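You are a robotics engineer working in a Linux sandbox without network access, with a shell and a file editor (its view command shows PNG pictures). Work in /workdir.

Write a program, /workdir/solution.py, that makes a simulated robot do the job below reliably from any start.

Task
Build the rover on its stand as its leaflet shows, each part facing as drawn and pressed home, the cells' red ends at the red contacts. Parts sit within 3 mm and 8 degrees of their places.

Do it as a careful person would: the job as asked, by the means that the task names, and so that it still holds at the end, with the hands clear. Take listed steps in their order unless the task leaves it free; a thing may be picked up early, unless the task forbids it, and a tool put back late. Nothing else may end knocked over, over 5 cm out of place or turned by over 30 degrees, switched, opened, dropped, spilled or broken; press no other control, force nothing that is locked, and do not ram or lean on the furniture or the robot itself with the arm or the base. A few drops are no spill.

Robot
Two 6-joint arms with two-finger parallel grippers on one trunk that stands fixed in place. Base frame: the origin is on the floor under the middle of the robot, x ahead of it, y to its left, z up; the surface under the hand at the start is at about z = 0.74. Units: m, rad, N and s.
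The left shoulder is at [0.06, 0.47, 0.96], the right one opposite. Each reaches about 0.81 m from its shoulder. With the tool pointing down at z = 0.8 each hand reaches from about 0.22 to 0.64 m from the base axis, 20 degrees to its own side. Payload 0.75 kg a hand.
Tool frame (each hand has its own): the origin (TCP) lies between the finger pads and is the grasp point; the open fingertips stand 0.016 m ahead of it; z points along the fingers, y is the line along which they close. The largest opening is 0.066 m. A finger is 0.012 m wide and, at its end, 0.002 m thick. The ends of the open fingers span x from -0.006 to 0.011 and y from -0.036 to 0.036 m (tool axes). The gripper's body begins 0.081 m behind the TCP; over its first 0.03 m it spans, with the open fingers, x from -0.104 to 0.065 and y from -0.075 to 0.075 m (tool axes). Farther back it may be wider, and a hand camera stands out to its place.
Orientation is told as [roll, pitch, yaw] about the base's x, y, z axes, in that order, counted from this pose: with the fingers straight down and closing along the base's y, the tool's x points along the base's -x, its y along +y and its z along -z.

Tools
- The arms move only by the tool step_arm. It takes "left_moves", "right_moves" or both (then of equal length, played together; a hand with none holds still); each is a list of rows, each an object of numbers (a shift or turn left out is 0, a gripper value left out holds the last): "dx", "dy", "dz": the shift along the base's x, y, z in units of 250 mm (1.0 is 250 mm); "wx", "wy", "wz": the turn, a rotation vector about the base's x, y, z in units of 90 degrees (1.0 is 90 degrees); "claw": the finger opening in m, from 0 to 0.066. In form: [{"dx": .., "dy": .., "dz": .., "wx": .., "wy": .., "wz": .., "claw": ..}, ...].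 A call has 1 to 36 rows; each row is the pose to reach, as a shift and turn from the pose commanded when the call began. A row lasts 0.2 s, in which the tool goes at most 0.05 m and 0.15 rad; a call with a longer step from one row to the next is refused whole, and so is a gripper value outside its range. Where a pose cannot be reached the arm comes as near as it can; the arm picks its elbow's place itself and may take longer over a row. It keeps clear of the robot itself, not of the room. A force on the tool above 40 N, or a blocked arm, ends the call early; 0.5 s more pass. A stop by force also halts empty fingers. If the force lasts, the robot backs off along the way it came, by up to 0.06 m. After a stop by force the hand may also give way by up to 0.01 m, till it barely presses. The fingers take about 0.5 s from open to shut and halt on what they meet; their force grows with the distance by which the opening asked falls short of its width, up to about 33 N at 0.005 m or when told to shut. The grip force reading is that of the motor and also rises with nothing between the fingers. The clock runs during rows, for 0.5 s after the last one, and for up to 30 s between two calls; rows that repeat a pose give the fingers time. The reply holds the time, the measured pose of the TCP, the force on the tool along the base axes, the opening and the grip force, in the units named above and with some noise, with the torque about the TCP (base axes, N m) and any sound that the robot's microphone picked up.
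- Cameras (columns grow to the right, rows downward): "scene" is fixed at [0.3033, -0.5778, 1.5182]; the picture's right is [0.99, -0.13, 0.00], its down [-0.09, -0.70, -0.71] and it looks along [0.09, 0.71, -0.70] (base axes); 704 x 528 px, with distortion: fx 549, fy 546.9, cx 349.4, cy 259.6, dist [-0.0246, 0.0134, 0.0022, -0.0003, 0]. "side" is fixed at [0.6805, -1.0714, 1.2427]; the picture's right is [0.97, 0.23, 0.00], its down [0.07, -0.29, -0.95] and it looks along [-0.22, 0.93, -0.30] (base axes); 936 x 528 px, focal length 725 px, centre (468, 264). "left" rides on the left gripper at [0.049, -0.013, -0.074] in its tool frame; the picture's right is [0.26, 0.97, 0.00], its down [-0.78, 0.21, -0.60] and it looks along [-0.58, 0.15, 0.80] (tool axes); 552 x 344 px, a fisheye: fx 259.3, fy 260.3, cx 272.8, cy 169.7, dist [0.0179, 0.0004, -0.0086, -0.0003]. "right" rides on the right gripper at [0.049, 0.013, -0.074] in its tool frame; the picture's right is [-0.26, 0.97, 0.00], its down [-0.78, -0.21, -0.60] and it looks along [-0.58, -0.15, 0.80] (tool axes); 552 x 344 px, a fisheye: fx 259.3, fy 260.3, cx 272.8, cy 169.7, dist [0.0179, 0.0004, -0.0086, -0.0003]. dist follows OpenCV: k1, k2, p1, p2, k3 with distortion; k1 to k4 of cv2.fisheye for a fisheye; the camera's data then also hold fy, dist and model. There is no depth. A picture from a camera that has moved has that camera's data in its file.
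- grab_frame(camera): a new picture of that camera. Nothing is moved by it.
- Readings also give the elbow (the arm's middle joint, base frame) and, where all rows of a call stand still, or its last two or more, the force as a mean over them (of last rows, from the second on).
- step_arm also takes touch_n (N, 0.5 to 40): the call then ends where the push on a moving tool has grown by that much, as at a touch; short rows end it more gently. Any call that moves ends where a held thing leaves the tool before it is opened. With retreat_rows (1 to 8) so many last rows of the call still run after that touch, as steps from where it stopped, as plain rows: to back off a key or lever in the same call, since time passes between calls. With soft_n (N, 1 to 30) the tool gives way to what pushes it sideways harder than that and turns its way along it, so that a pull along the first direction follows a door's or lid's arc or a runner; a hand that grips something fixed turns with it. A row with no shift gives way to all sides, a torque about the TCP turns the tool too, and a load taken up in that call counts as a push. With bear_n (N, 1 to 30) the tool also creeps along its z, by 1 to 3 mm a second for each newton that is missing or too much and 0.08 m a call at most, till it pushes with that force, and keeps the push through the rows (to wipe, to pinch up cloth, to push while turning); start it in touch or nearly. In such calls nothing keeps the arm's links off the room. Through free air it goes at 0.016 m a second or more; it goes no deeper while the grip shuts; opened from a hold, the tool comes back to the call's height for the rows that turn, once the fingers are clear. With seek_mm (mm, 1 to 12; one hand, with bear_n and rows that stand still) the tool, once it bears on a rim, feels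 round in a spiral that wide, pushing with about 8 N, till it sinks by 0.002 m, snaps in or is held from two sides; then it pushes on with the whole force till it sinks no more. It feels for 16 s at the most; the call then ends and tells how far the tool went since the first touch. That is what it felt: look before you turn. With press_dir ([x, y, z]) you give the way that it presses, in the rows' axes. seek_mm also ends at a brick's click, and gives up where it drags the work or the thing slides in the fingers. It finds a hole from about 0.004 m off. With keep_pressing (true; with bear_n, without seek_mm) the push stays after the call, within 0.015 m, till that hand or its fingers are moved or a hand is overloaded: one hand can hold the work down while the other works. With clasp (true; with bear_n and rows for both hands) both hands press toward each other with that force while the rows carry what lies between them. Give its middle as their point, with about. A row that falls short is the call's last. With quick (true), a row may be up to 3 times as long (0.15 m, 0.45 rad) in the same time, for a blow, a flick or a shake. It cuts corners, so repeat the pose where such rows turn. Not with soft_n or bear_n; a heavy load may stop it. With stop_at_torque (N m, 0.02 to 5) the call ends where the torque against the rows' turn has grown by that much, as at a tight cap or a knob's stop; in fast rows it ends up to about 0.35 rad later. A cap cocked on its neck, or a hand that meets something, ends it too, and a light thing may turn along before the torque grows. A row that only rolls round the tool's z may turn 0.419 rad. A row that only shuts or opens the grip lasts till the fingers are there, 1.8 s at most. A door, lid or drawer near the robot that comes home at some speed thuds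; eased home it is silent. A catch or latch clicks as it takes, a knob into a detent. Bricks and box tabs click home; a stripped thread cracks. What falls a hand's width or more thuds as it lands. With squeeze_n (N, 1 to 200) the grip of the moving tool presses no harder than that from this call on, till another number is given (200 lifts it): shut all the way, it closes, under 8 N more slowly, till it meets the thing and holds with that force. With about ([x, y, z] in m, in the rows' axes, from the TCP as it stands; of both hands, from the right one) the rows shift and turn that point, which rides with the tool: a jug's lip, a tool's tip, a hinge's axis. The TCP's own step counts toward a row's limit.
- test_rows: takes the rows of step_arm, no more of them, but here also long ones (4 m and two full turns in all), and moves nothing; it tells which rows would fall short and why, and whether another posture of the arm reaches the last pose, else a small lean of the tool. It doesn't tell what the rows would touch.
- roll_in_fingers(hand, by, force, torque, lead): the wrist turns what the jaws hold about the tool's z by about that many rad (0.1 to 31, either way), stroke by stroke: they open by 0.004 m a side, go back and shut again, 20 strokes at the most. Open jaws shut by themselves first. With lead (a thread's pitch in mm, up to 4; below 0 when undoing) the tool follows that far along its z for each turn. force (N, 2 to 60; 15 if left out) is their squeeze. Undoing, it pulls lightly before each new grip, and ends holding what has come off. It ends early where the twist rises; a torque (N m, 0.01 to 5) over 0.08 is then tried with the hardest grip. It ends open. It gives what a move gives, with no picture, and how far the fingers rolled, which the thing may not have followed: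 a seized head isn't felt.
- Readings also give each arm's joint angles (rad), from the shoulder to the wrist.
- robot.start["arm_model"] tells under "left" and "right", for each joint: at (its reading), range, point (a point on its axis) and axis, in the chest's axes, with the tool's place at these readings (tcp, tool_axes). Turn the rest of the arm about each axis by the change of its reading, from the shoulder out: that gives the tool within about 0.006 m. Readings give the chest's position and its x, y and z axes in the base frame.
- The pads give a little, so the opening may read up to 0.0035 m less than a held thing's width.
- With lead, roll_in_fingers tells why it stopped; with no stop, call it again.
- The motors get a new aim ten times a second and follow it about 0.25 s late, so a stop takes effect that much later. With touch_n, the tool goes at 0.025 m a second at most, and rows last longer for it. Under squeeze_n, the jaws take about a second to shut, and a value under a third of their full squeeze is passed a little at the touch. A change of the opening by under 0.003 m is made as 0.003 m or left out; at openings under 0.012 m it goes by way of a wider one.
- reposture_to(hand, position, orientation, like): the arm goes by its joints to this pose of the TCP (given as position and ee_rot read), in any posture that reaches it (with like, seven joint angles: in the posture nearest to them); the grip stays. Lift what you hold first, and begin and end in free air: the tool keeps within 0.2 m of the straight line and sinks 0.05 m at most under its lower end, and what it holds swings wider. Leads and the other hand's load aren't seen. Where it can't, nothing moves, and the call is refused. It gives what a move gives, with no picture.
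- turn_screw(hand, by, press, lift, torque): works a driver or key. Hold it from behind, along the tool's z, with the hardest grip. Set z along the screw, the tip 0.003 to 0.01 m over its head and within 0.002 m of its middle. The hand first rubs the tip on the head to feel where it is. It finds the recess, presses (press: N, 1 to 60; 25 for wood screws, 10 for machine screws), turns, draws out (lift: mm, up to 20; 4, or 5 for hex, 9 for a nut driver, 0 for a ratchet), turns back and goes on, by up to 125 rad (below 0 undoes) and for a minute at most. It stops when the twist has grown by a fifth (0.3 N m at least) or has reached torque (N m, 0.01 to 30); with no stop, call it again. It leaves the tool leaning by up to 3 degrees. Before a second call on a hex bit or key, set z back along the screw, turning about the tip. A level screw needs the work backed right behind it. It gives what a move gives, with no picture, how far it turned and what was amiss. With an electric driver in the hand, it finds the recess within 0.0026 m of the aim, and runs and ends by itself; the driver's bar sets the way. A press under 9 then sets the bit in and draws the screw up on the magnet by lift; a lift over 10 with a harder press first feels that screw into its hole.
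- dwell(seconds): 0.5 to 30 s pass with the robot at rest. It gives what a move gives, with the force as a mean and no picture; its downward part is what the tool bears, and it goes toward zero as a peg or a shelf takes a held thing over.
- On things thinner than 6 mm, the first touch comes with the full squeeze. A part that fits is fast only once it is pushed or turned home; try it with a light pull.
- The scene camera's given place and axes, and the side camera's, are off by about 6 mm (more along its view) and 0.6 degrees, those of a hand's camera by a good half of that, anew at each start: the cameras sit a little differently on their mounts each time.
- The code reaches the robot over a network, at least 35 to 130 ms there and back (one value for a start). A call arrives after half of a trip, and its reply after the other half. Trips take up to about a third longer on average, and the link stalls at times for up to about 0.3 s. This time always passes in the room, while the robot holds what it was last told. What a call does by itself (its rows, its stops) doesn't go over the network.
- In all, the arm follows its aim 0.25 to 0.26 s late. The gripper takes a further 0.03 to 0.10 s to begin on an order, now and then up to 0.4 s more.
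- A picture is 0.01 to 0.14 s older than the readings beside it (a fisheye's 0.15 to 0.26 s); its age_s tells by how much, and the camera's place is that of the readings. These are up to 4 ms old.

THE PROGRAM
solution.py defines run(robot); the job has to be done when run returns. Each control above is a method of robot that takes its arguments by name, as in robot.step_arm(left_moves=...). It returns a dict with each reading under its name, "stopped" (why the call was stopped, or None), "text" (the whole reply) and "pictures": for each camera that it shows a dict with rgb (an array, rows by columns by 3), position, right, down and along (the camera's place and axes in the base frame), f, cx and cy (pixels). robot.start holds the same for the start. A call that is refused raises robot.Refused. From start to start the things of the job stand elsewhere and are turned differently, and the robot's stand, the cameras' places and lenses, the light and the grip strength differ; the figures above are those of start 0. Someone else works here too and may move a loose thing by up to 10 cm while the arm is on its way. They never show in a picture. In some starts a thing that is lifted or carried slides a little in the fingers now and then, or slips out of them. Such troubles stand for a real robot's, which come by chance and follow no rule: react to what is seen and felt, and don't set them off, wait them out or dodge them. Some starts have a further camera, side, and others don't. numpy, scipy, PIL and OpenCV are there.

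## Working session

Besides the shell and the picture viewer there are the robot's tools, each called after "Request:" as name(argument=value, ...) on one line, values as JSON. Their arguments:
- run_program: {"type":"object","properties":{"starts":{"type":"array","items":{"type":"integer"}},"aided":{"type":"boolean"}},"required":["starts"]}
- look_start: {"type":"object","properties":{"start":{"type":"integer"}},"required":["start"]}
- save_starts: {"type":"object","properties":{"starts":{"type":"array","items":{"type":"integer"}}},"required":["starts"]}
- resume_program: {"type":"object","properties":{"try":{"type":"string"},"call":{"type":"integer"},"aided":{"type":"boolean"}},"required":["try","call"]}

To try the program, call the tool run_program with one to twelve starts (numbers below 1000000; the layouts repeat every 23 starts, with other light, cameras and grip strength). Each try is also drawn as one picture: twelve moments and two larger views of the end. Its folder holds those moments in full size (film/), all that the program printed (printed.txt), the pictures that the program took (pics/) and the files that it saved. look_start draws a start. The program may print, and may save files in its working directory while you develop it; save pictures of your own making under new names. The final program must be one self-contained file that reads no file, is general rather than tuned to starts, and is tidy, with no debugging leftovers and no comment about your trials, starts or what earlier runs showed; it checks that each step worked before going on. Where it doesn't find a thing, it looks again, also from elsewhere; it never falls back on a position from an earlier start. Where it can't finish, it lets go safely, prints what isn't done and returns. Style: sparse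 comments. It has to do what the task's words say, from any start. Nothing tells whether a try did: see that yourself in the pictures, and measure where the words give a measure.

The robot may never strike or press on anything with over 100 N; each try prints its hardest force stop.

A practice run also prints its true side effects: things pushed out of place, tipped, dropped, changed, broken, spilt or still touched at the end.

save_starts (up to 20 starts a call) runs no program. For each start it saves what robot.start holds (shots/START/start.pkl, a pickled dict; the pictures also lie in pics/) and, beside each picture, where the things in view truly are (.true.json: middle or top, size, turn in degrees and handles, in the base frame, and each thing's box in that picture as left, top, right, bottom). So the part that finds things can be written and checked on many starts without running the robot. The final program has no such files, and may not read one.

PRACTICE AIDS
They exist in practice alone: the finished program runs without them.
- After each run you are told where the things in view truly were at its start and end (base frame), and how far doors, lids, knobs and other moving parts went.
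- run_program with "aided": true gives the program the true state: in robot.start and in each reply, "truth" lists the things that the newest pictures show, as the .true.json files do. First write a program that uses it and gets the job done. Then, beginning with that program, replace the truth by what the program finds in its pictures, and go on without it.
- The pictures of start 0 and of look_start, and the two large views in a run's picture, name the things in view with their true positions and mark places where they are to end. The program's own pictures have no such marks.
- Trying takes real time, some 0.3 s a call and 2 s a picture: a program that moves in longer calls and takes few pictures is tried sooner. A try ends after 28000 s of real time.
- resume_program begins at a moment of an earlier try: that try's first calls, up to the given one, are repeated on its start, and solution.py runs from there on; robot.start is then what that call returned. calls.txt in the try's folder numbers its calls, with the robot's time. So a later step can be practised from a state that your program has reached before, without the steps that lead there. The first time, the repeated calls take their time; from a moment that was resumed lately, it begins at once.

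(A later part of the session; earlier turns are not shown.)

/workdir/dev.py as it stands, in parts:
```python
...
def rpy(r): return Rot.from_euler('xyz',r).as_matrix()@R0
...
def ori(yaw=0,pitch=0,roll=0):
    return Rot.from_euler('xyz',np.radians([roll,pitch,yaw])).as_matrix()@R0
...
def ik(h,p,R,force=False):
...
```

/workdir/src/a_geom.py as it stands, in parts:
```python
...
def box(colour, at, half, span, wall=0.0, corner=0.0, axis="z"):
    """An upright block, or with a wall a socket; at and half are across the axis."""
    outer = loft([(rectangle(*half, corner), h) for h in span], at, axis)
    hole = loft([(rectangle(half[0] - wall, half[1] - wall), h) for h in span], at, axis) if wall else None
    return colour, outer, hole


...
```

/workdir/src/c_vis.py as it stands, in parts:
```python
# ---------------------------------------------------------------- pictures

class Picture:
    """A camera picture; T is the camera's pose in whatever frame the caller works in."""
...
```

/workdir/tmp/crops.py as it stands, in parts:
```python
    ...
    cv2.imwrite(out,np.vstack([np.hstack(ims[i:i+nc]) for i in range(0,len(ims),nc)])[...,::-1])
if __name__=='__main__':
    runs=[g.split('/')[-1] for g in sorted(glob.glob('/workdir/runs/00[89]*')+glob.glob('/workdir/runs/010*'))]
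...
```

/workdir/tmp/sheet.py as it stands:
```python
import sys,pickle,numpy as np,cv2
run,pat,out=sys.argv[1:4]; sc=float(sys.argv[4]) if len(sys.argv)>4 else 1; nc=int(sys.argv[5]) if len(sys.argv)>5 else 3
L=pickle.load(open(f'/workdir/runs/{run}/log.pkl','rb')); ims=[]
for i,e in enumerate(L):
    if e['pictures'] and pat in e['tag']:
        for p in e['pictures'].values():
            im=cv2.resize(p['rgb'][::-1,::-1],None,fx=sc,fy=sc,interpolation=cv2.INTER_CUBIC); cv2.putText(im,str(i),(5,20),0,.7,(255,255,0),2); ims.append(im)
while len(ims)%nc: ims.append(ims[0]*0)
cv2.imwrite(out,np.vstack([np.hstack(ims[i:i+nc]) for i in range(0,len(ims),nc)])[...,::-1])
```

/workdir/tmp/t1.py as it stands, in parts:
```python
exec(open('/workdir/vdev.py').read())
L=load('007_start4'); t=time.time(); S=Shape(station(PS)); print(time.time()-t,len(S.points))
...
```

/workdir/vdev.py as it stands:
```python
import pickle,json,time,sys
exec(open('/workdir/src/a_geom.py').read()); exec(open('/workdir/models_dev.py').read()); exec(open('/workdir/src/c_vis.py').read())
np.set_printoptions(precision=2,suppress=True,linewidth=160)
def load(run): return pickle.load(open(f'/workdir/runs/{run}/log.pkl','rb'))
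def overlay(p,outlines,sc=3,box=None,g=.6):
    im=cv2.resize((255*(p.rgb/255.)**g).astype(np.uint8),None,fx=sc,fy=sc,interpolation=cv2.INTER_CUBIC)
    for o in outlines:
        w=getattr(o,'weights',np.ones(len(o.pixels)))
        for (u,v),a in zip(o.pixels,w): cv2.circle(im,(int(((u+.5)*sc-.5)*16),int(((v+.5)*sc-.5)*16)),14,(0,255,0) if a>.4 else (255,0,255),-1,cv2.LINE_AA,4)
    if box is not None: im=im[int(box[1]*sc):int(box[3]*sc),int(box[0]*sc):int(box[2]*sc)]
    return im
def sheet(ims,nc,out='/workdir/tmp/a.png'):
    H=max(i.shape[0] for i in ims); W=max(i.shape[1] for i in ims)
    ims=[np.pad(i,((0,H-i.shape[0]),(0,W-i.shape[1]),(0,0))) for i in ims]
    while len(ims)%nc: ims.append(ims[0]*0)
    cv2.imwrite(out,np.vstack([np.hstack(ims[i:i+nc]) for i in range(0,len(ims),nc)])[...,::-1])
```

```bash
cd /workdir && cat > tmp/h.py <<'EOF'
exec(open('/workdir/dev.py').read())
np.set_printoptions(precision=1,suppress=True,linewidth=160)
L=pickle.load(open('/workdir/runs/009_start4/log.pkl','rb'))
H=[e for e in L if e['tag'] in('hys','dwell')]
q0=ik('right',np.array([0.42,-0.07,0.92]),ori(45,-25)); print(q0*1000)
import matplotlib
EOF
python -c "import matplotlib; print(matplotlib.__version__)"; cat > tmp/h.py <<'EOF'
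exec(open('/workdir/dev.py').read())
np.set_printoptions(precision=1,suppress=True,linewidth=160)
L=pickle.load(open('/workdir/runs/009_start4/log.pkl','rb'))
H=[e for e in L if e['tag'] in('hys','dwell')]
q0=ik('right',np.array([0.42,-0.07,0.92]),ori(45,-25)); print(q0*1000)
for i,e in enumerate(H):
    if i%2 and i<96: continue
    qc=ik('right',*e['cmd']['right']); q=np.delete(e['right_joint angles'],2); qp=ik('right',np.array(e['right_position']),rpy(e['right_ee_rot']))
    print(i,e['t'],(qc-q0)*1000,(q-q0)*1000,(qp-q0)*1000,e['right_ft_force'])
print(H[3]['text'])
EOF
python tmp/h.py; python tmp/sheet.py 009_start4 pic tmp/a.png 0.8 4
```

```text
[ 847.8  412.2 1534.1  -38.2  760.1   84.2]
0 77.0 [2. 0. 2. 0. 0. 4.] [ -4.8  -9.2  17.9  22.2  -1.1 -21.2] [ -4.2  -9.9  19.4  21.5  -2.2 -20.7] [-0.2, -1.6, 0.4]
2 79.0 [ 6.  0.  6. -0. -0. 12.] [ -1.8  -7.2  17.9  22.2   2.9 -11.2] [-1.7 -7.4 17.5 21.7  1.1 -9.3] [-0.8, -0.3, 1.1]
4 81.0 [10.  0. 10. -0.  0. 20.] [ 2.2 -7.2 18.9 22.2 -1.1 -4.2] [ 2.8 -7.5 20.8 22.3 -2.4 -2. ] [-0.5, -0.3, 0.1]
6 83.1 [14.  0. 14.  0. -0. 28.] [ 7.2 -7.2 20.9 21.2 -1.1  2.8] [ 7.7 -7.8 21.5 19.6 -0.7  4.5] [0.1, -0.6, 1.2]
8 85.1 [18.  0. 18. -0. -0. 36.] [ 9.2 -5.2 24.9 24.2  2.9  6.8] [10.1 -6.9 26.7 23.2 -1.1  8.8] [-0.1, -0.2, 0.5]
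10 87.1 [22. -0. 22.  0.  0. 44.] [12.2 -5.2 27.9 22.2  0.9 13.8] [13.3 -6.2 29.  23.5 -0.3 13.5] [0.0, 0.4, 0.8]
12 89.1 [22. -0. 22.  0.  0. 44.] [19.2 -5.2 29.9 15.2  0.9 32.8] [19.9 -6.4 31.8 14.8 -0.6 34.2] [-0.2, 0.5, 1.2]
14 91.1 [18.  0. 18. -0. -0. 36.] [16.2 -5.2 29.9 15.2  0.9 20.8] [16.8 -5.3 30.6 15.7 -0.2 20.6] [-0.5, -0.2, -0.3]
16 93.2 [14.  0. 14.  0. -0. 28.] [11.2 -5.2 25.9 21.2  2.9 11.8] [10.8 -5.2 27.1 21.9  0.9 10.6] [-0.6, 0.1, 1.3]
18 95.2 [10.  0. 10. -0.  0. 20.] [ 5.2 -5.2 24.9 24.2  2.9  2.8] [ 5.3 -5.5 25.9 24.8  0.2  3.3] [-1.0, -2.7, 0.0]
20 97.2 [ 6.  0.  6. -0. -0. 12.] [  2.2  -4.2  20.9  21.2   2.9 -12.2] [  1.7  -4.9  20.7  20.3   4.4 -11.4] [-1.2, -2.2, -0.7]
22 99.2 [2. 0. 2. 0. 0. 4.] [ -2.8  -4.2  15.9  24.2   3.9 -19.2] [ -3.2  -4.4  15.3  25.6   3.2 -19.9] [-1.7, -2.2, 0.0]
24 101.3 [-2.  0. -2.  0. -0. -4.] [ -6.8  -4.2  10.9  24.2  -3.1 -23.2] [ -5.   -4.7  10.9  22.1  -4.1 -18.3] [-0.7, -1.1, 0.4]
26 103.3 [ -6.   0.  -6.  -0.  -0. -12.] [ -9.8  -4.2   8.9  24.2   0.9 -35.2] [-11.   -4.8  10.5  25.3  -1.5 -36. ] [-2.1, -1.6, -0.3]
28 105.3 [-10.  -0. -10.  -0.  -0. -20.] [-16.8  -4.2   1.9  28.2   5.9 -44.2] [-16.1  -3.9   1.3  27.    4.8 -42. ] [-1.8, -2.7, 0.2]
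30 107.3 [-14.  -0. -14.   0.  -0. -28.] [-16.8  -4.2  -0.1  22.2  -1.1 -44.2] [-16.8  -3.9   0.2  21.   -0.9 -40.1] [-1.0, -1.9, -0.1]
32 109.3 [-18.  -0. -18.   0.   0. -36.] [-23.8  -4.2  -7.1  28.2   5.9 -65.2] [-22.8  -3.8  -5.9  26.1   5.1 -62. ] [-0.9, -1.0, 0.6]
34 111.3 [-22.   0. -22.  -0.  -0. -44.] [-27.8  -4.2  -7.1  26.2  -1.1 -68.2] [-27.5  -2.6  -7.5  26.6  -1.6 -67.4] [-1.5, -1.3, 0.2]
36 113.3 [-22.   0. -22.  -0.  -0. -44.] [-28.8  -4.2  -9.1  26.2   3.9 -70.2] [-29.4  -3.3  -8.8  27.    2.4 -70.4] [-1.1, -0.2, 0.5]
38 115.4 [-18.  -0. -18.   0.   0. -36.] [-25.8  -2.2  -9.1  22.2  -1.1 -65.2] [-26.4  -3.1  -7.5  22.1  -3.  -64.1] [0.9, 0.0, 0.5]
40 117.4 [-14.  -0. -14.   0.  -0. -28.] [-21.8  -2.2  -9.1  26.2   3.9 -60.2] [-21.9  -2.5  -7.9  27.2   2.7 -60.2] [0.8, 0.5, 0.9]
42 119.4 [-10.  -0. -10.  -0.  -0. -20.] [-18.8  -2.2  -7.1  21.2   3.9 -42.2] [-18.3  -1.8  -7.2  21.6   2.4 -43.8] [0.0, 1.1, 0.9]
44 121.5 [ -6.   0.  -6.  -0.  -0. -12.] [-14.8  -2.2   3.9  26.2  -1.1 -40.2] [-15.6  -1.1   2.9  26.7  -1.5 -39.5] [0.2, 1.3, 0.7]
46 123.5 [-2.  0. -2.  0. -0. -4.] [ -9.8  -2.2   4.9  26.2   0.9 -35.2] [-10.1  -1.6   4.9  25.    0.9 -33.2] [0.0, 0.1, 0.6]
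48 125.5 [-0.  2.  0.  4.  4. -0.] [ -4.8  -0.2   8.9  19.2   0.9 -16.2] [ -6.   -0.8   7.5  19.7   1.6 -16.4] [0.5, 0.9, 0.5]
50 127.5 [ 0.  6.  0. 12. 12. -0.] [ -6.8  -0.2   8.9  31.2  17.9 -18.2] [ -5.6   0.4   7.8  31.6  18.6 -17.9] [-1.6, -0.8, 0.5]
52 129.6 [ 0. 10.  0. 20. 20.  0.] [ -6.8   1.8   8.9  36.2  19.9 -19.2] [ -6.3   1.8   9.2  38.7  20.3 -19.8] [-0.9, -0.4, 0.4]
54 131.6 [-0. 14. -0. 28. 28.  0.] [ -6.8   2.8   8.9  52.2  23.9 -25.2] [ -5.5   3.   10.3  50.1  22.3 -22.4] [-0.3, 0.2, 1.2]
56 133.7 [-0. 18.  0. 36. 36. -0.] [ -6.8  11.8  10.9  55.2  37.9 -18.2] [ -6.1  10.9   9.7  55.7  37.4 -16.8] [-1.0, -0.1, 1.0]
58 135.7 [ 0. 22. -0. 44. 44. -0.] [ -6.8  11.8  10.9  62.2  42.9 -21.2] [ -6.5  12.3  11.2  63.6  41.2 -22.4] [0.7, 0.8, 1.8]
60 137.7 [ 0. 22. -0. 44. 44. -0.] [ -6.8  13.8  11.9  69.2  44.9 -23.2] [ -7.   13.1  13.7  70.3  42.5 -25.5] [-0.1, -0.4, 0.1]
62 139.8 [-0. 18.  0. 36. 36. -0.] [ -6.8  13.8  11.9  61.2  33.9 -21.2] [ -6.2  14.   13.3  61.4  33.6 -22.7] [0.4, 0.7, -0.2]
64 141.8 [-0. 14. -0. 28. 28.  0.] [ -6.8  13.8  11.9  48.2  33.9 -16.2] [ -6.5  14.5  12.1  49.   34.  -17.1] [-1.5, -1.8, -0.7]
66 143.8 [ 0. 10.  0. 20. 20.  0.] [ -6.8  13.8  11.9  47.2  19.9 -25.2] [ -6.1  13.2  14.   46.3  16.7 -23.7] [0.9, 1.7, -0.4]
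68 145.8 [ 0.  6.  0. 12. 12. -0.] [ -6.8  13.8  11.9  31.2  17.9 -19.2] [ -6.2  14.   12.   33.1  17.7 -20.9] [0.6, 0.5, -0.4]
70 147.8 [-0.  2.  0.  4.  4. -0.] [ -6.8  13.8  11.9  26.2   7.9 -18.2] [ -6.1  13.2  12.4  25.3   6.5 -16.4] [1.8, 1.4, -0.7]
72 149.8 [ 0. -2. -0. -4. -4. -0.] [ -6.8  11.8  10.9  24.2   5.9 -26.2] [ -6.1  11.6  13.1  24.    3.5 -25.6] [0.8, 0.0, -0.1]
74 151.8 [ -0.  -6.  -0. -12. -12.  -0.] [ -6.8  11.8  10.9  17.2  -4.1 -23.2] [ -6.8  11.9   9.9  18.8  -5.4 -24.4] [0.5, 1.9, -0.2]
76 153.8 [ -0. -10.  -0. -20. -20.  -0.] [ -6.8   9.8   8.9   3.2 -11.1 -25.2] [ -5.6  11.5   8.9   1.7 -12.3 -22.7] [0.1, 1.1, -1.7]
78 155.9 [ -0. -14.   0. -28. -28.  -0.] [ -6.8   8.8   8.9   1.2 -18.1 -25.2] [ -6.2   7.3   9.5   2.  -18.7 -24.4] [1.1, 0.2, -1.3]
80 157.9 [ -0. -18.  -0. -36. -36.  -0.] [ -6.8   4.8   8.9  -1.8 -30.1 -30.2] [ -6.2   4.2   8.4  -4.5 -30.3 -26.7] [1.5, 1.3, -1.1]
82 159.9 [  0. -22.  -0. -44. -44.  -0.] [ -6.8  -0.2   6.9 -13.8 -34.1 -26.2] [ -6.9   0.8   6.8 -12.6 -33.2 -26.7] [1.2, 0.1, -1.2]
84 161.9 [  0. -22.  -0. -44. -44.  -0.] [ -6.8  -4.2   6.9 -15.8 -43.1 -25.2] [ -6.6  -3.7   8.3 -16.2 -44.1 -24.4] [1.4, 3.6, -0.5]
86 163.9 [ -0. -18.  -0. -36. -36.  -0.] [ -6.8  -4.2   6.9 -12.8 -34.1 -26.2] [ -6.7  -4.6   8.9 -12.8 -35.9 -24.5] [0.0, 1.2, -1.5]
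88 165.9 [ -0. -14.   0. -28. -28.  -0.] [ -6.8  -4.2   6.9  -3.8 -30.1 -28.2] [ -6.1  -5.2   8.9  -6.4 -31.4 -23.5] [3.2, 1.0, -1.0]
90 168.0 [ -0. -10.  -0. -20. -20.  -0.] [ -6.8  -5.2   8.9   1.2 -22.1 -21.2] [ -6.   -5.4   9.5  -0.2 -23.9 -17.4] [0.0, 0.7, 0.5]
92 170.0 [ -0.  -6.  -0. -12. -12.  -0.] [ -6.8  -5.2   8.9  12.2 -10.1 -25.2] [ -6.5  -5.3   9.2   9.8 -10.1 -22.5] [-0.7, -1.0, -0.7]
94 172.0 [ 0. -2. -0. -4. -4. -0.] [ -6.8  -5.2   8.9  21.2  -6.1 -28.2] [ -6.9  -5.2   9.8  19.6  -7.1 -26.4] [-0.3, -0.2, 0.0]
96 175.7 [ 0.  0.  0.  0. -0.  0.] [ -6.8  -4.2   8.9  28.2   5.9 -32.2] [ -7.3  -4.5   8.3  28.9   5.3 -32.5] [-1.7, -1.5, -0.3]
97 178.2 [ 0.  0.  0.  0. -0.  0.] [ -6.8  -4.2   6.9  28.2   5.9 -32.2] [ -7.3  -4.    7.7  29.    5.3 -32.5] [-0.4, -1.2, -0.1]
98 180.8 [ 0.  0.  0.  0. -0.  0.] [ -7.8  -4.2   6.9  28.2   5.9 -32.2] [ -7.5  -3.6   7.5  29.    5.2 -32.8] [-1.7, -1.0, 0.1]
99 183.4 [ 0.  0.  0.  0. -0.  0.] [ -7.8  -4.2   6.9  29.2   5.9 -32.2] [ -7.7  -3.3   7.3  29.1   5.  -33. ] [-1.1, -0.8, 0.4]
t: 80.0
left_position: [0.3285, 0.3002, 1.0001]
left_ee_rot: [-0.024, 0.014, -0.696]
left_ft_force: [0.8, 0.6, -0.9]
left_torque: [-0.05, 0.01, 0.02]
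left_finger_gap: 0.066
left_grasp_force: 0.0
left_joint angles: [0.55, -0.103, 0.0, 1.89, 0.023, 1.374, -0.152]
left_elbow: [0.0842, 0.4549, 1.265]
right_position: [0.4142, -0.072, 0.9175]
right_ee_rot: [0.019, -0.424, 0.775]
right_ft_force: [-0.1, -0.1, 0.6]
right_torque: [0.01, 0.03, 0.03]
right_finger_gap: 0.0299
right_grasp_force: 0.0
right_joint angles: [0.848, 0.405, 0.0, 1.552, -0.016, 0.763, 0.077]
right_elbow: [0.174, -0.34, 1.2121]
right joints allow a turn about the tool's z of: [2.967, -3.142]
chest position: [-0.0001, 0.0, 0.9599]
chest axes: [[1.0, 0.0, 0.0], [0.0, 1.0, 0.0], [0.0, 0.0, 1.0]]Traceback (most recent call last):
  File "<string>", line 1, in <module>
    import matplotlib; print(matplotlib.__version__)
    ^^^^^^^^^^^^^^^^^
ModuleNotFoundError: No module named 'matplotlib'
```

View /workdir/tmp/a.png

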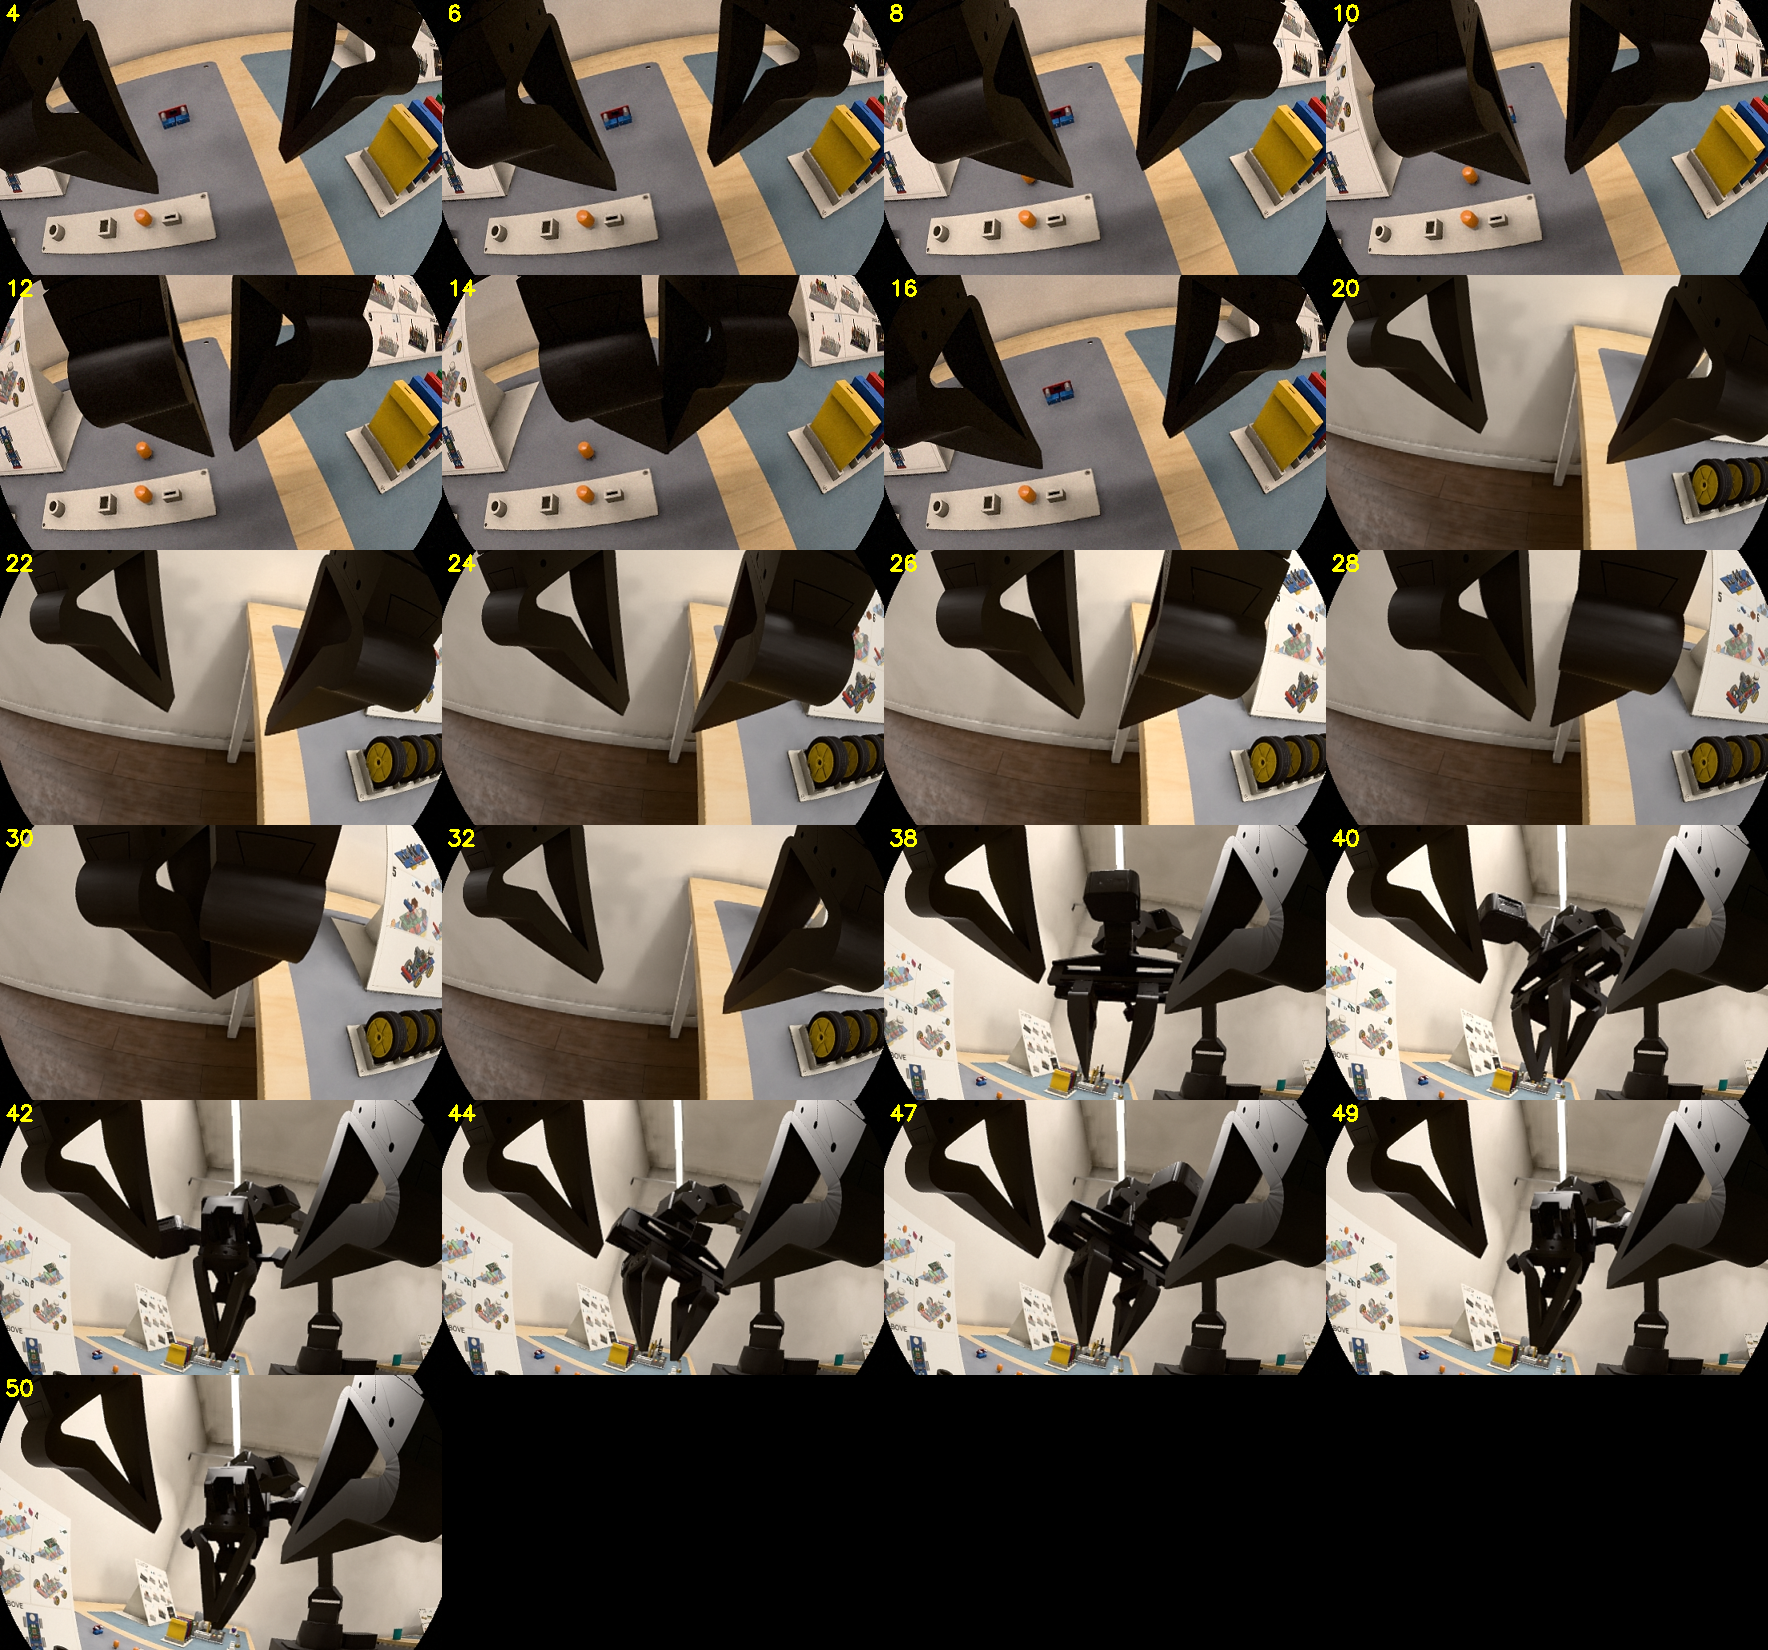

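```bash
cd /workdir && cat > tmp/h.py <<'EOF'
exec(open('/workdir/dev.py').read())
np.set_printoptions(precision=1,suppress=True,linewidth=160)
L=pickle.load(open('/workdir/runs/009_start4/log.pkl','rb'))
H=[e for e in L if e['tag'] in('hys','dwell')]
for i,e in enumerate(H[:40]):
    qc=ik('right',*e['cmd']['right']); q=np.delete(e['right_joint angles'],2)
    print(i,(q-qc)*1000,(np.array(e['right_position'])-e['cmd']['right'][0])*1000,Rot.from_matrix(rpy(e['right_ee_rot'])@e['cmd']['right'][1].T).as_rotvec()*1000, e['left_position'],e['left_ee_rot'])
for e in L[:34]:
    if 'move' in e['tag']: print(e['right_joint angles'],e['left_joint angles'],e['right_finger_gap'],e['left_finger_gap'])
EOF
python tmp/h.py; head -c 1500 runs/009_start4/calls.txt
```

```text
0 [ -6.8  -9.2  15.9  22.2  -1.1 -25.2] [-2.6 -3.5 -0.9] [ 2.1 11.1  8.3] [0.3284, 0.3002, 0.9995] [-0.024, 0.018, -0.696]
1 [ -6.8  -9.2  13.9  22.2   2.9 -29.2] [-1.9 -3.9 -0.9] [-0.3 11.4  7.9] [0.3285, 0.3002, 0.9998] [-0.024, 0.016, -0.696]
2 [ -7.8  -7.2  11.9  22.2   2.9 -23.2] [-1.3 -3.2 -0.3] [ 3.3 12.1  3.6] [0.3284, 0.3002, 0.9999] [-0.024, 0.016, -0.696]
3 [ -7.8  -7.2   9.9  22.2   2.9 -23.2] [-1.1 -3.1  0.4] [ 5.  10.9  4. ] [0.3285, 0.3002, 1.0001] [-0.024, 0.014, -0.696]
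4 [ -7.8  -7.2   8.9  22.2  -1.1 -24.2] [-1.1 -2.4  0.2] [6.6 9.6 4.5] [0.3285, 0.3002, 1.0003] [-0.024, 0.014, -0.696]
5 [ -7.8  -7.2   8.9  21.2  -1.1 -26.2] [-0.4 -2.5  0.8] [7.  7.2 6.1] [0.329, 0.3001, 1.0008] [-0.024, 0.014, -0.696]
6 [ -6.8  -7.2   6.9  21.2  -1.1 -25.2] [-0.7 -1.8  1.5] [6.  6.1 7.7] [0.3291, 0.3001, 1.0009] [-0.024, 0.014, -0.696]
7 [ -6.8  -7.2   6.9  24.2   2.9 -27.2] [-0.8 -1.9  1.1] [ 6.2 10.4  6.4] [0.3291, 0.3001, 1.0011] [-0.024, 0.012, -0.696]
8 [ -8.8  -5.2   6.9  24.2   2.9 -29.2] [-0.6 -2.3  0.6] [5.9 8.6 8. ] [0.3292, 0.3001, 1.0013] [-0.024, 0.012, -0.696]
9 [ -7.8  -5.2   7.9  22.2   0.9 -28.2] [-0.8 -2.1  0.7] [6.3 8.9 8.5] [0.3289, 0.3004, 1.0014] [-0.024, 0.012, -0.696]
10 [ -9.8  -5.2   5.9  22.2   0.9 -30.2] [-0.1 -2.3  0.7] [ 5.3  7.9 10.1] [0.329, 0.3004, 1.0015] [-0.024, 0.012, -0.696]
11 [ -4.8  -5.2   5.9  15.2   0.9 -15.2] [-1.  -1.5  0.8] [4.4 6.9 2.8] [0.329, 0.3004, 1.0017] [-0.024, 0.011, -0.696]
12 [ -2.8  -5.2   7.9  15.2   0.9 -11.2] [-2.3 -1.4 -0.1] [4.  9.3 1.1] [0.329, 0.3004, 1.0018] [-0.024, 0.011, -0.696]
13 [-0.8 -5.2  9.9 15.2  0.9 -9.2] [-3.5 -1.1 -0.9] [ 3.6 11.8 -0.5] [0.3291, 0.3004, 1.0019] [-0.023, 0.011, -0.696]
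14 [ -1.8  -5.2  11.9  15.2   0.9 -15.2] [-3.4 -1.7 -1.7] [-0.2 11.1  6.8] [0.3293, 0.3001, 1.0019] [-0.023, 0.011, -0.696]
15 [ -3.8  -5.2  13.9  17.2   2.9 -17.2] [-3.3 -2.7 -2.5] [-2.  15.   5.1] [0.3293, 0.3001, 1.002] [-0.023, 0.011, -0.696]
16 [ -2.8  -5.2  11.9  21.2   2.9 -16.2] [-3.5 -2.1 -2. ] [ 1.7 15.8  4.3] [0.3293, 0.3001, 1.0021] [-0.023, 0.009, -0.696]
17 [ -4.8  -5.2  13.9  22.2   2.9 -17.2] [-3.4 -3.1 -2.6] [ 1.3 18.3  2.7] [0.3294, 0.3001, 1.0022] [-0.023, 0.009, -0.696]
18 [ -4.8  -5.2  14.9  24.2   2.9 -17.2] [-3.7 -2.9 -2.9] [ 2.3 19.4  1.1] [0.3294, 0.3001, 1.0023] [-0.023, 0.009, -0.696]
19 [ -5.8  -5.2  16.9  31.2   2.9 -30.2] [-4.1 -3.1 -3.7] [ 1.2 21.2  8. ] [0.3294, 0.3001, 1.0024] [-0.023, 0.009, -0.696]
20 [ -3.8  -4.2  14.9  21.2   2.9 -24.2] [-3.6 -3.4 -3.1] [-5.  16.6  9.3] [0.3294, 0.3002, 1.0026] [-0.023, 0.009, -0.696]
21 [ -5.8  -4.2  13.9  22.2   2.9 -24.2] [-3.3 -2.9 -2.9] [-1.3 17.5  8.5] [0.3294, 0.3002, 1.0026] [-0.023, 0.009, -0.696]
22 [ -4.8  -4.2  13.9  24.2   3.9 -23.2] [-3.4 -2.8 -2.8] [-0.2 18.6  6.9] [0.3294, 0.3002, 1.0027] [-0.023, 0.009, -0.696]
23 [ -4.8  -4.2  10.9  26.2   7.9 -21.2] [-3.5 -2.6 -2.5] [ 0.2 20.4  5.3] [0.3294, 0.3002, 1.0028] [-0.023, 0.009, -0.696]
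24 [ -4.8  -4.2  12.9  24.2  -3.1 -19.2] [-3.  -1.2 -1.9] [ 6.3 13.9  1.9] [0.3294, 0.3002, 1.0028] [-0.023, 0.007, -0.696]
25 [ -3.8  -4.2  14.9  24.2  -3.1 -25.2] [-2.9 -2.  -2.9] [ 2.8 13.2  7.2] [0.3295, 0.3003, 1.0029] [-0.023, 0.007, -0.696]
26 [ -3.8  -4.2  14.9  24.2   0.9 -23.2] [-3.6 -2.7 -3.4] [ 1.  17.1  7.5] [0.3295, 0.3003, 1.003] [-0.023, 0.007, -0.696]
27 [ -5.8  -4.2  14.9  26.2   0.9 -24.2] [-3.2 -3.1 -3.4] [ 1.5 17.6  5.5] [0.3295, 0.3003, 1.003] [-0.023, 0.007, -0.696]
28 [ -6.8  -4.2  11.9  28.2   5.9 -24.2] [-3.  -2.7 -2.5] [ 1.2 20.2  3.9] [0.3295, 0.3003, 1.0031] [-0.023, 0.007, -0.696]
29 [ -4.8  -4.2  11.9  24.2  -3.1 -20.2] [-2.7 -1.8 -2.4] [ 4.7 15.2  5.1] [0.3295, 0.3003, 1.0031] [-0.023, 0.007, -0.696]
30 [ -2.8  -4.2  13.9  22.2  -1.1 -16.2] [-3.6 -1.9 -3.1] [ 2.5 17.1  0.6] [0.3295, 0.3003, 1.0032] [-0.023, 0.007, -0.696]
31 [ -4.8  -4.2  13.9  24.2   2.9 -26.2] [-3.5 -2.9 -3.6] [-2.4 17.9  8.9] [0.3295, 0.3003, 1.0032] [-0.023, 0.007, -0.696]
32 [ -5.8  -4.2  10.9  28.2   5.9 -29.2] [-3.6 -2.5 -2.9] [-1.2 19.   9.3] [0.3295, 0.3003, 1.0033] [-0.023, 0.007, -0.696]
33 [ -7.8  -4.2  12.9  29.2   5.9 -28.2] [-3.2 -3.2 -3.5] [ 1.2 21.5  8.6] [0.3295, 0.3003, 1.0033] [-0.023, 0.007, -0.696]
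34 [ -5.8  -4.2  14.9  26.2  -1.1 -24.2] [-3.1 -2.3 -3.9] [ 2.1 18.   6.3] [0.3295, 0.3003, 1.0034] [-0.023, 0.007, -0.696]
35 [ -4.8  -4.2  14.9  26.2   2.9 -22.2] [-3.9 -3.  -4.2] [-0.2 21.4  5.2] [0.3295, 0.3004, 1.0034] [-0.023, 0.007, -0.696]
36 [ -6.8  -4.2  12.9  26.2   3.9 -26.2] [-2.6 -3.2 -3.4] [ 0.  18.8  6.8] [0.3295, 0.3004, 1.0035] [-0.023, 0.005, -0.696]
37 [ -8.8  -2.2   9.9  24.2   2.9 -28.2] [-1.4 -3.5 -2.7] [-1.  14.9  7.5] [0.3295, 0.3004, 1.0035] [-0.023, 0.005, -0.696]
38 [ -7.8  -2.2   8.9  22.2  -1.1 -29.2] [-0.5 -2.8 -2. ] [2.2 9.5 9.1] [0.3295, 0.3004, 1.0035] [-0.023, 0.005, -0.696]
39 [ -9.8  -2.2   6.9  29.2   2.9 -33.2] [-1.1 -2.4 -1.5] [ 3.9 14.3  7.8] [0.3295, 0.3004, 1.0036] [-0.023, 0.005, -0.696]
[0.873, 0.079, 0.0, 1.403, -0.002, 1.676, 0.867] [0.553, -0.099, 0.0, 1.88, 0.019, 1.377, -0.148] 0.066 0.066
[0.548, -0.099, 0.0, 1.888, 0.016, 1.374, -0.152] [0.553, -0.099, 0.0, 1.88, 0.021, 1.377, -0.148] 0.066 0.066
[0.098, 0.335, 0.0, 1.822, 0.04, 0.827, -0.105] [0.553, -0.101, 0.0, 1.881, 0.021, 1.377, -0.15] 0.066 0.066
[0.098, 0.335, 0.0, 1.82, 0.04, 0.824, -0.105] [0.553, -0.101, 0.0, 1.881, 0.021, 1.377, -0.15] 0.066 0.066
[0.098, 0.337, 0.0, 1.819, 0.04, 0.824, -0.105] [0.552, -0.101, 0.0, 1.883, 0.021, 1.377, -0.15] 0.05 0.066
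[0.098, 0.337, 0.0, 1.817, 0.04, 0.824, -0.105] [0.552, -0.101, 0.0, 1.883, 0.021, 1.375, -0.15] 0.035 0.066
[0.098, 0.337, 0.0, 1.817, 0.04, 0.824, -0.105] [0.552, -0.103, 0.0, 1.883, 0.021, 1.375, -0.15] 0.0201 0.066
[0.098, 0.337, 0.0, 1.817, 0.04, 0.824, -0.105] [0.552, -0.103, 0.0, 1.883, 0.021, 1.375, -0.15] 0.01 0.066
[0.098, 0.339, 0.0, 1.817, 0.04, 0.824, -0.105] [0.552, -0.103, 0.0, 1.885, 0.021, 1.375, -0.15] 0.0 0.066
[0.098, 0.339, 0.0, 1.817, 0.04, 0.824, -0.105] [0.552, -0.103, 0.0, 1.885, 0.021, 1.375, -0.15] 0.066 0.066
[0.553, -0.101, 0.0, 1.888, 0.012, 1.363, -0.143] [0.552, -0.105, 0.0, 1.885, 0.021, 1.375, -0.15] 0.066 0.066
[0.553, -0.101, 0.0, 1.89, 0.012, 1.365, -0.143] [0.101, 0.332, 0.0, 1.815, 0.042, 0.836, -0.106] 0.066 0.066
[0.553, -0.101, 0.0, 1.89, 0.012, 1.365, -0.143] [0.101, 0.332, 0.0, 1.815, 0.042, 0.834, -0.105] 0.066 0.066
[0.553, -0.103, 0.0, 1.89, 0.012, 1.365, -0.143] [0.101, 0.333, 0.0, 1.815, 0.044, 0.826, -0.105] 0.066 0.05
[0.555, -0.103, 0.0, 1.892, 0.012, 1.365, -0.143] [0.101, 0.333, 0.0, 1.815, 0.047, 0.826, -0.106] 0.066 0.035
[0.555, -0.103, 0.0, 1.892, 0.012, 1.365, -0.143] [0.101, 0.333, 0.0, 1.813, 0.042, 0.826, -0.105] 0.066 0.0201
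[0.555, -0.105, 0.0, 1.892, 0.012, 1.367, -0.143] [0.101, 0.333, 0.0, 1.813, 0.045, 0.826, -0.108] 0.066 0.01
[0.555, -0.105, 0.0, 1.892, 0.012, 1.367, -0.143] [0.101, 0.333, 0.0, 1.813, 0.042, 0.826, -0.105] 0.066 0.0
[0.555, -0.105, 0.0, 1.892, 0.012, 1.367, -0.143] [0.101, 0.333, 0.0, 1.813, 0.04, 0.826, -0.105] 0.066 0.066
[0.555, -0.105, 0.0, 1.894, 0.012, 1.367, -0.143] [0.546, -0.101, 0.0, 1.88, 0.024, 1.368, -0.152] 0.066 0.066
1 2.2 s step_arm
2 4.2 s step_arm
3 6.4 s step_arm
4 7.8 s step_arm
5 8.0 s grab_frame
6 9.6 s step_arm
7 9.7 s grab_frame
8 11.3 s step_arm
9 11.4 s grab_frame
10 13.0 s step_arm
11 13.1 s grab_frame
12 14.5 s step_arm
13 14.6 s grab_frame
14 16.4 s step_arm
15 16.5 s grab_frame
16 18.3 s step_arm
17 18.4 s grab_frame
18 20.6 s step_arm
19 22.9 s step_arm
20 24.3 s step_arm
21 24.4 s grab_frame
22 26.0 s step_arm
23 26.1 s grab_frame
24 27.5 s step_arm
25 27.6 s grab_frame
26 29.2 s step_arm
27 29.3 s grab_frame
28 30.9 s step_arm
29 31.0 s grab_frame
30 32.6 s step_arm
31 32.7 s grab_frame
32 34.6 s step_arm
33 34.7 s grab_frame
34 36.9 s step_arm
35 39.3 s step_arm
36 43.5 s step_arm
37 44.9 s step_arm
38 46.3 s step_arm
39 46.4 s grab_frame
40 49.0 s step_arm
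41 49.1 s grab_frame
42 51.8 s step_arm
43 51.9 s grab_frame
44 54.5 s step_arm
45 54.6 s grab_frame
46 58.8 s step_arm
47 61.4 s step_arm
48 61.5 s grab_frame
49 64.1 s step_arm
50 64.2 s grab_frame
51 64.3 s grab_frame
52 67.8 s step_arm
53 72.0 s step_arm
54 73.4 s step_arm
55 76.0 s step_arm
56 77.0 s step_arm
57 78.0 s step_arm
58 79.0 s step_arm
59 80.0 s step_arm
60 81.0 s step_arm
61 82.1 s step_arm
62 83.1 s step_arm
63 84.1 s step_arm
64 85.1 s step_arm
65 86.1 s step_arm
66 87.1 s step_arm
67 88.1 s step_arm
68 89.1 s step_arm
69 90.1 s step_arm
70 91.1 s step_arm
71 92.2 s step_arm
72 93.2 s step_arm
73 94.2 s step_arm
74 95.2 s step_arm
75 96.2 s step_arm
76 97.2 s step_arm
77 98.2 s step_arm
78 99.2 s s
```

```bash
cd /workdir && cat > tmp/g.py <<'EOF'
exec(open('/workdir/vdev.py').read())
L=load('009_start4')
def grid(i,box,sc,g=.45):
    p=Picture(list(L[i]['pictures'].values())[0]); im=overlay(p,[],sc,None,g)
    for u in range(0,552,20): cv2.line(im,(int((u+.5)*sc),int(box[1]*sc)),(int((u+.5)*sc),int(box[1]*sc)+8),(0,255,255),1); cv2.putText(im,str(u),(int(u*sc)-10,int(box[1]*sc)+22),0,.4,(0,255,255),1)
    for v in range(0,344,20): cv2.line(im,(int(box[0]*sc),int((v+.5)*sc)),(int(box[0]*sc)+8,int((v+.5)*sc)),(0,255,255),1); cv2.putText(im,str(v),(int(box[0]*sc)+10,int(v*sc)+5),0,.4,(0,255,255),1)
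    return im[int(box[1]*sc):int(box[3]*sc),int(box[0]*sc):int(box[2]*sc)]
if __name__=='__main__':
    sheet([grid(20,(0,80,552,344),3),grid(26,(0,80,552,344),3)],1)
    sheet([grid(i,(170,0,400,300),3,.5)[::-1,::-1].copy() for i in (38,42,49,44)],2,'/workdir/tmp/b.png')
EOF
python tmp/g.py
```

```text
(no output)
```

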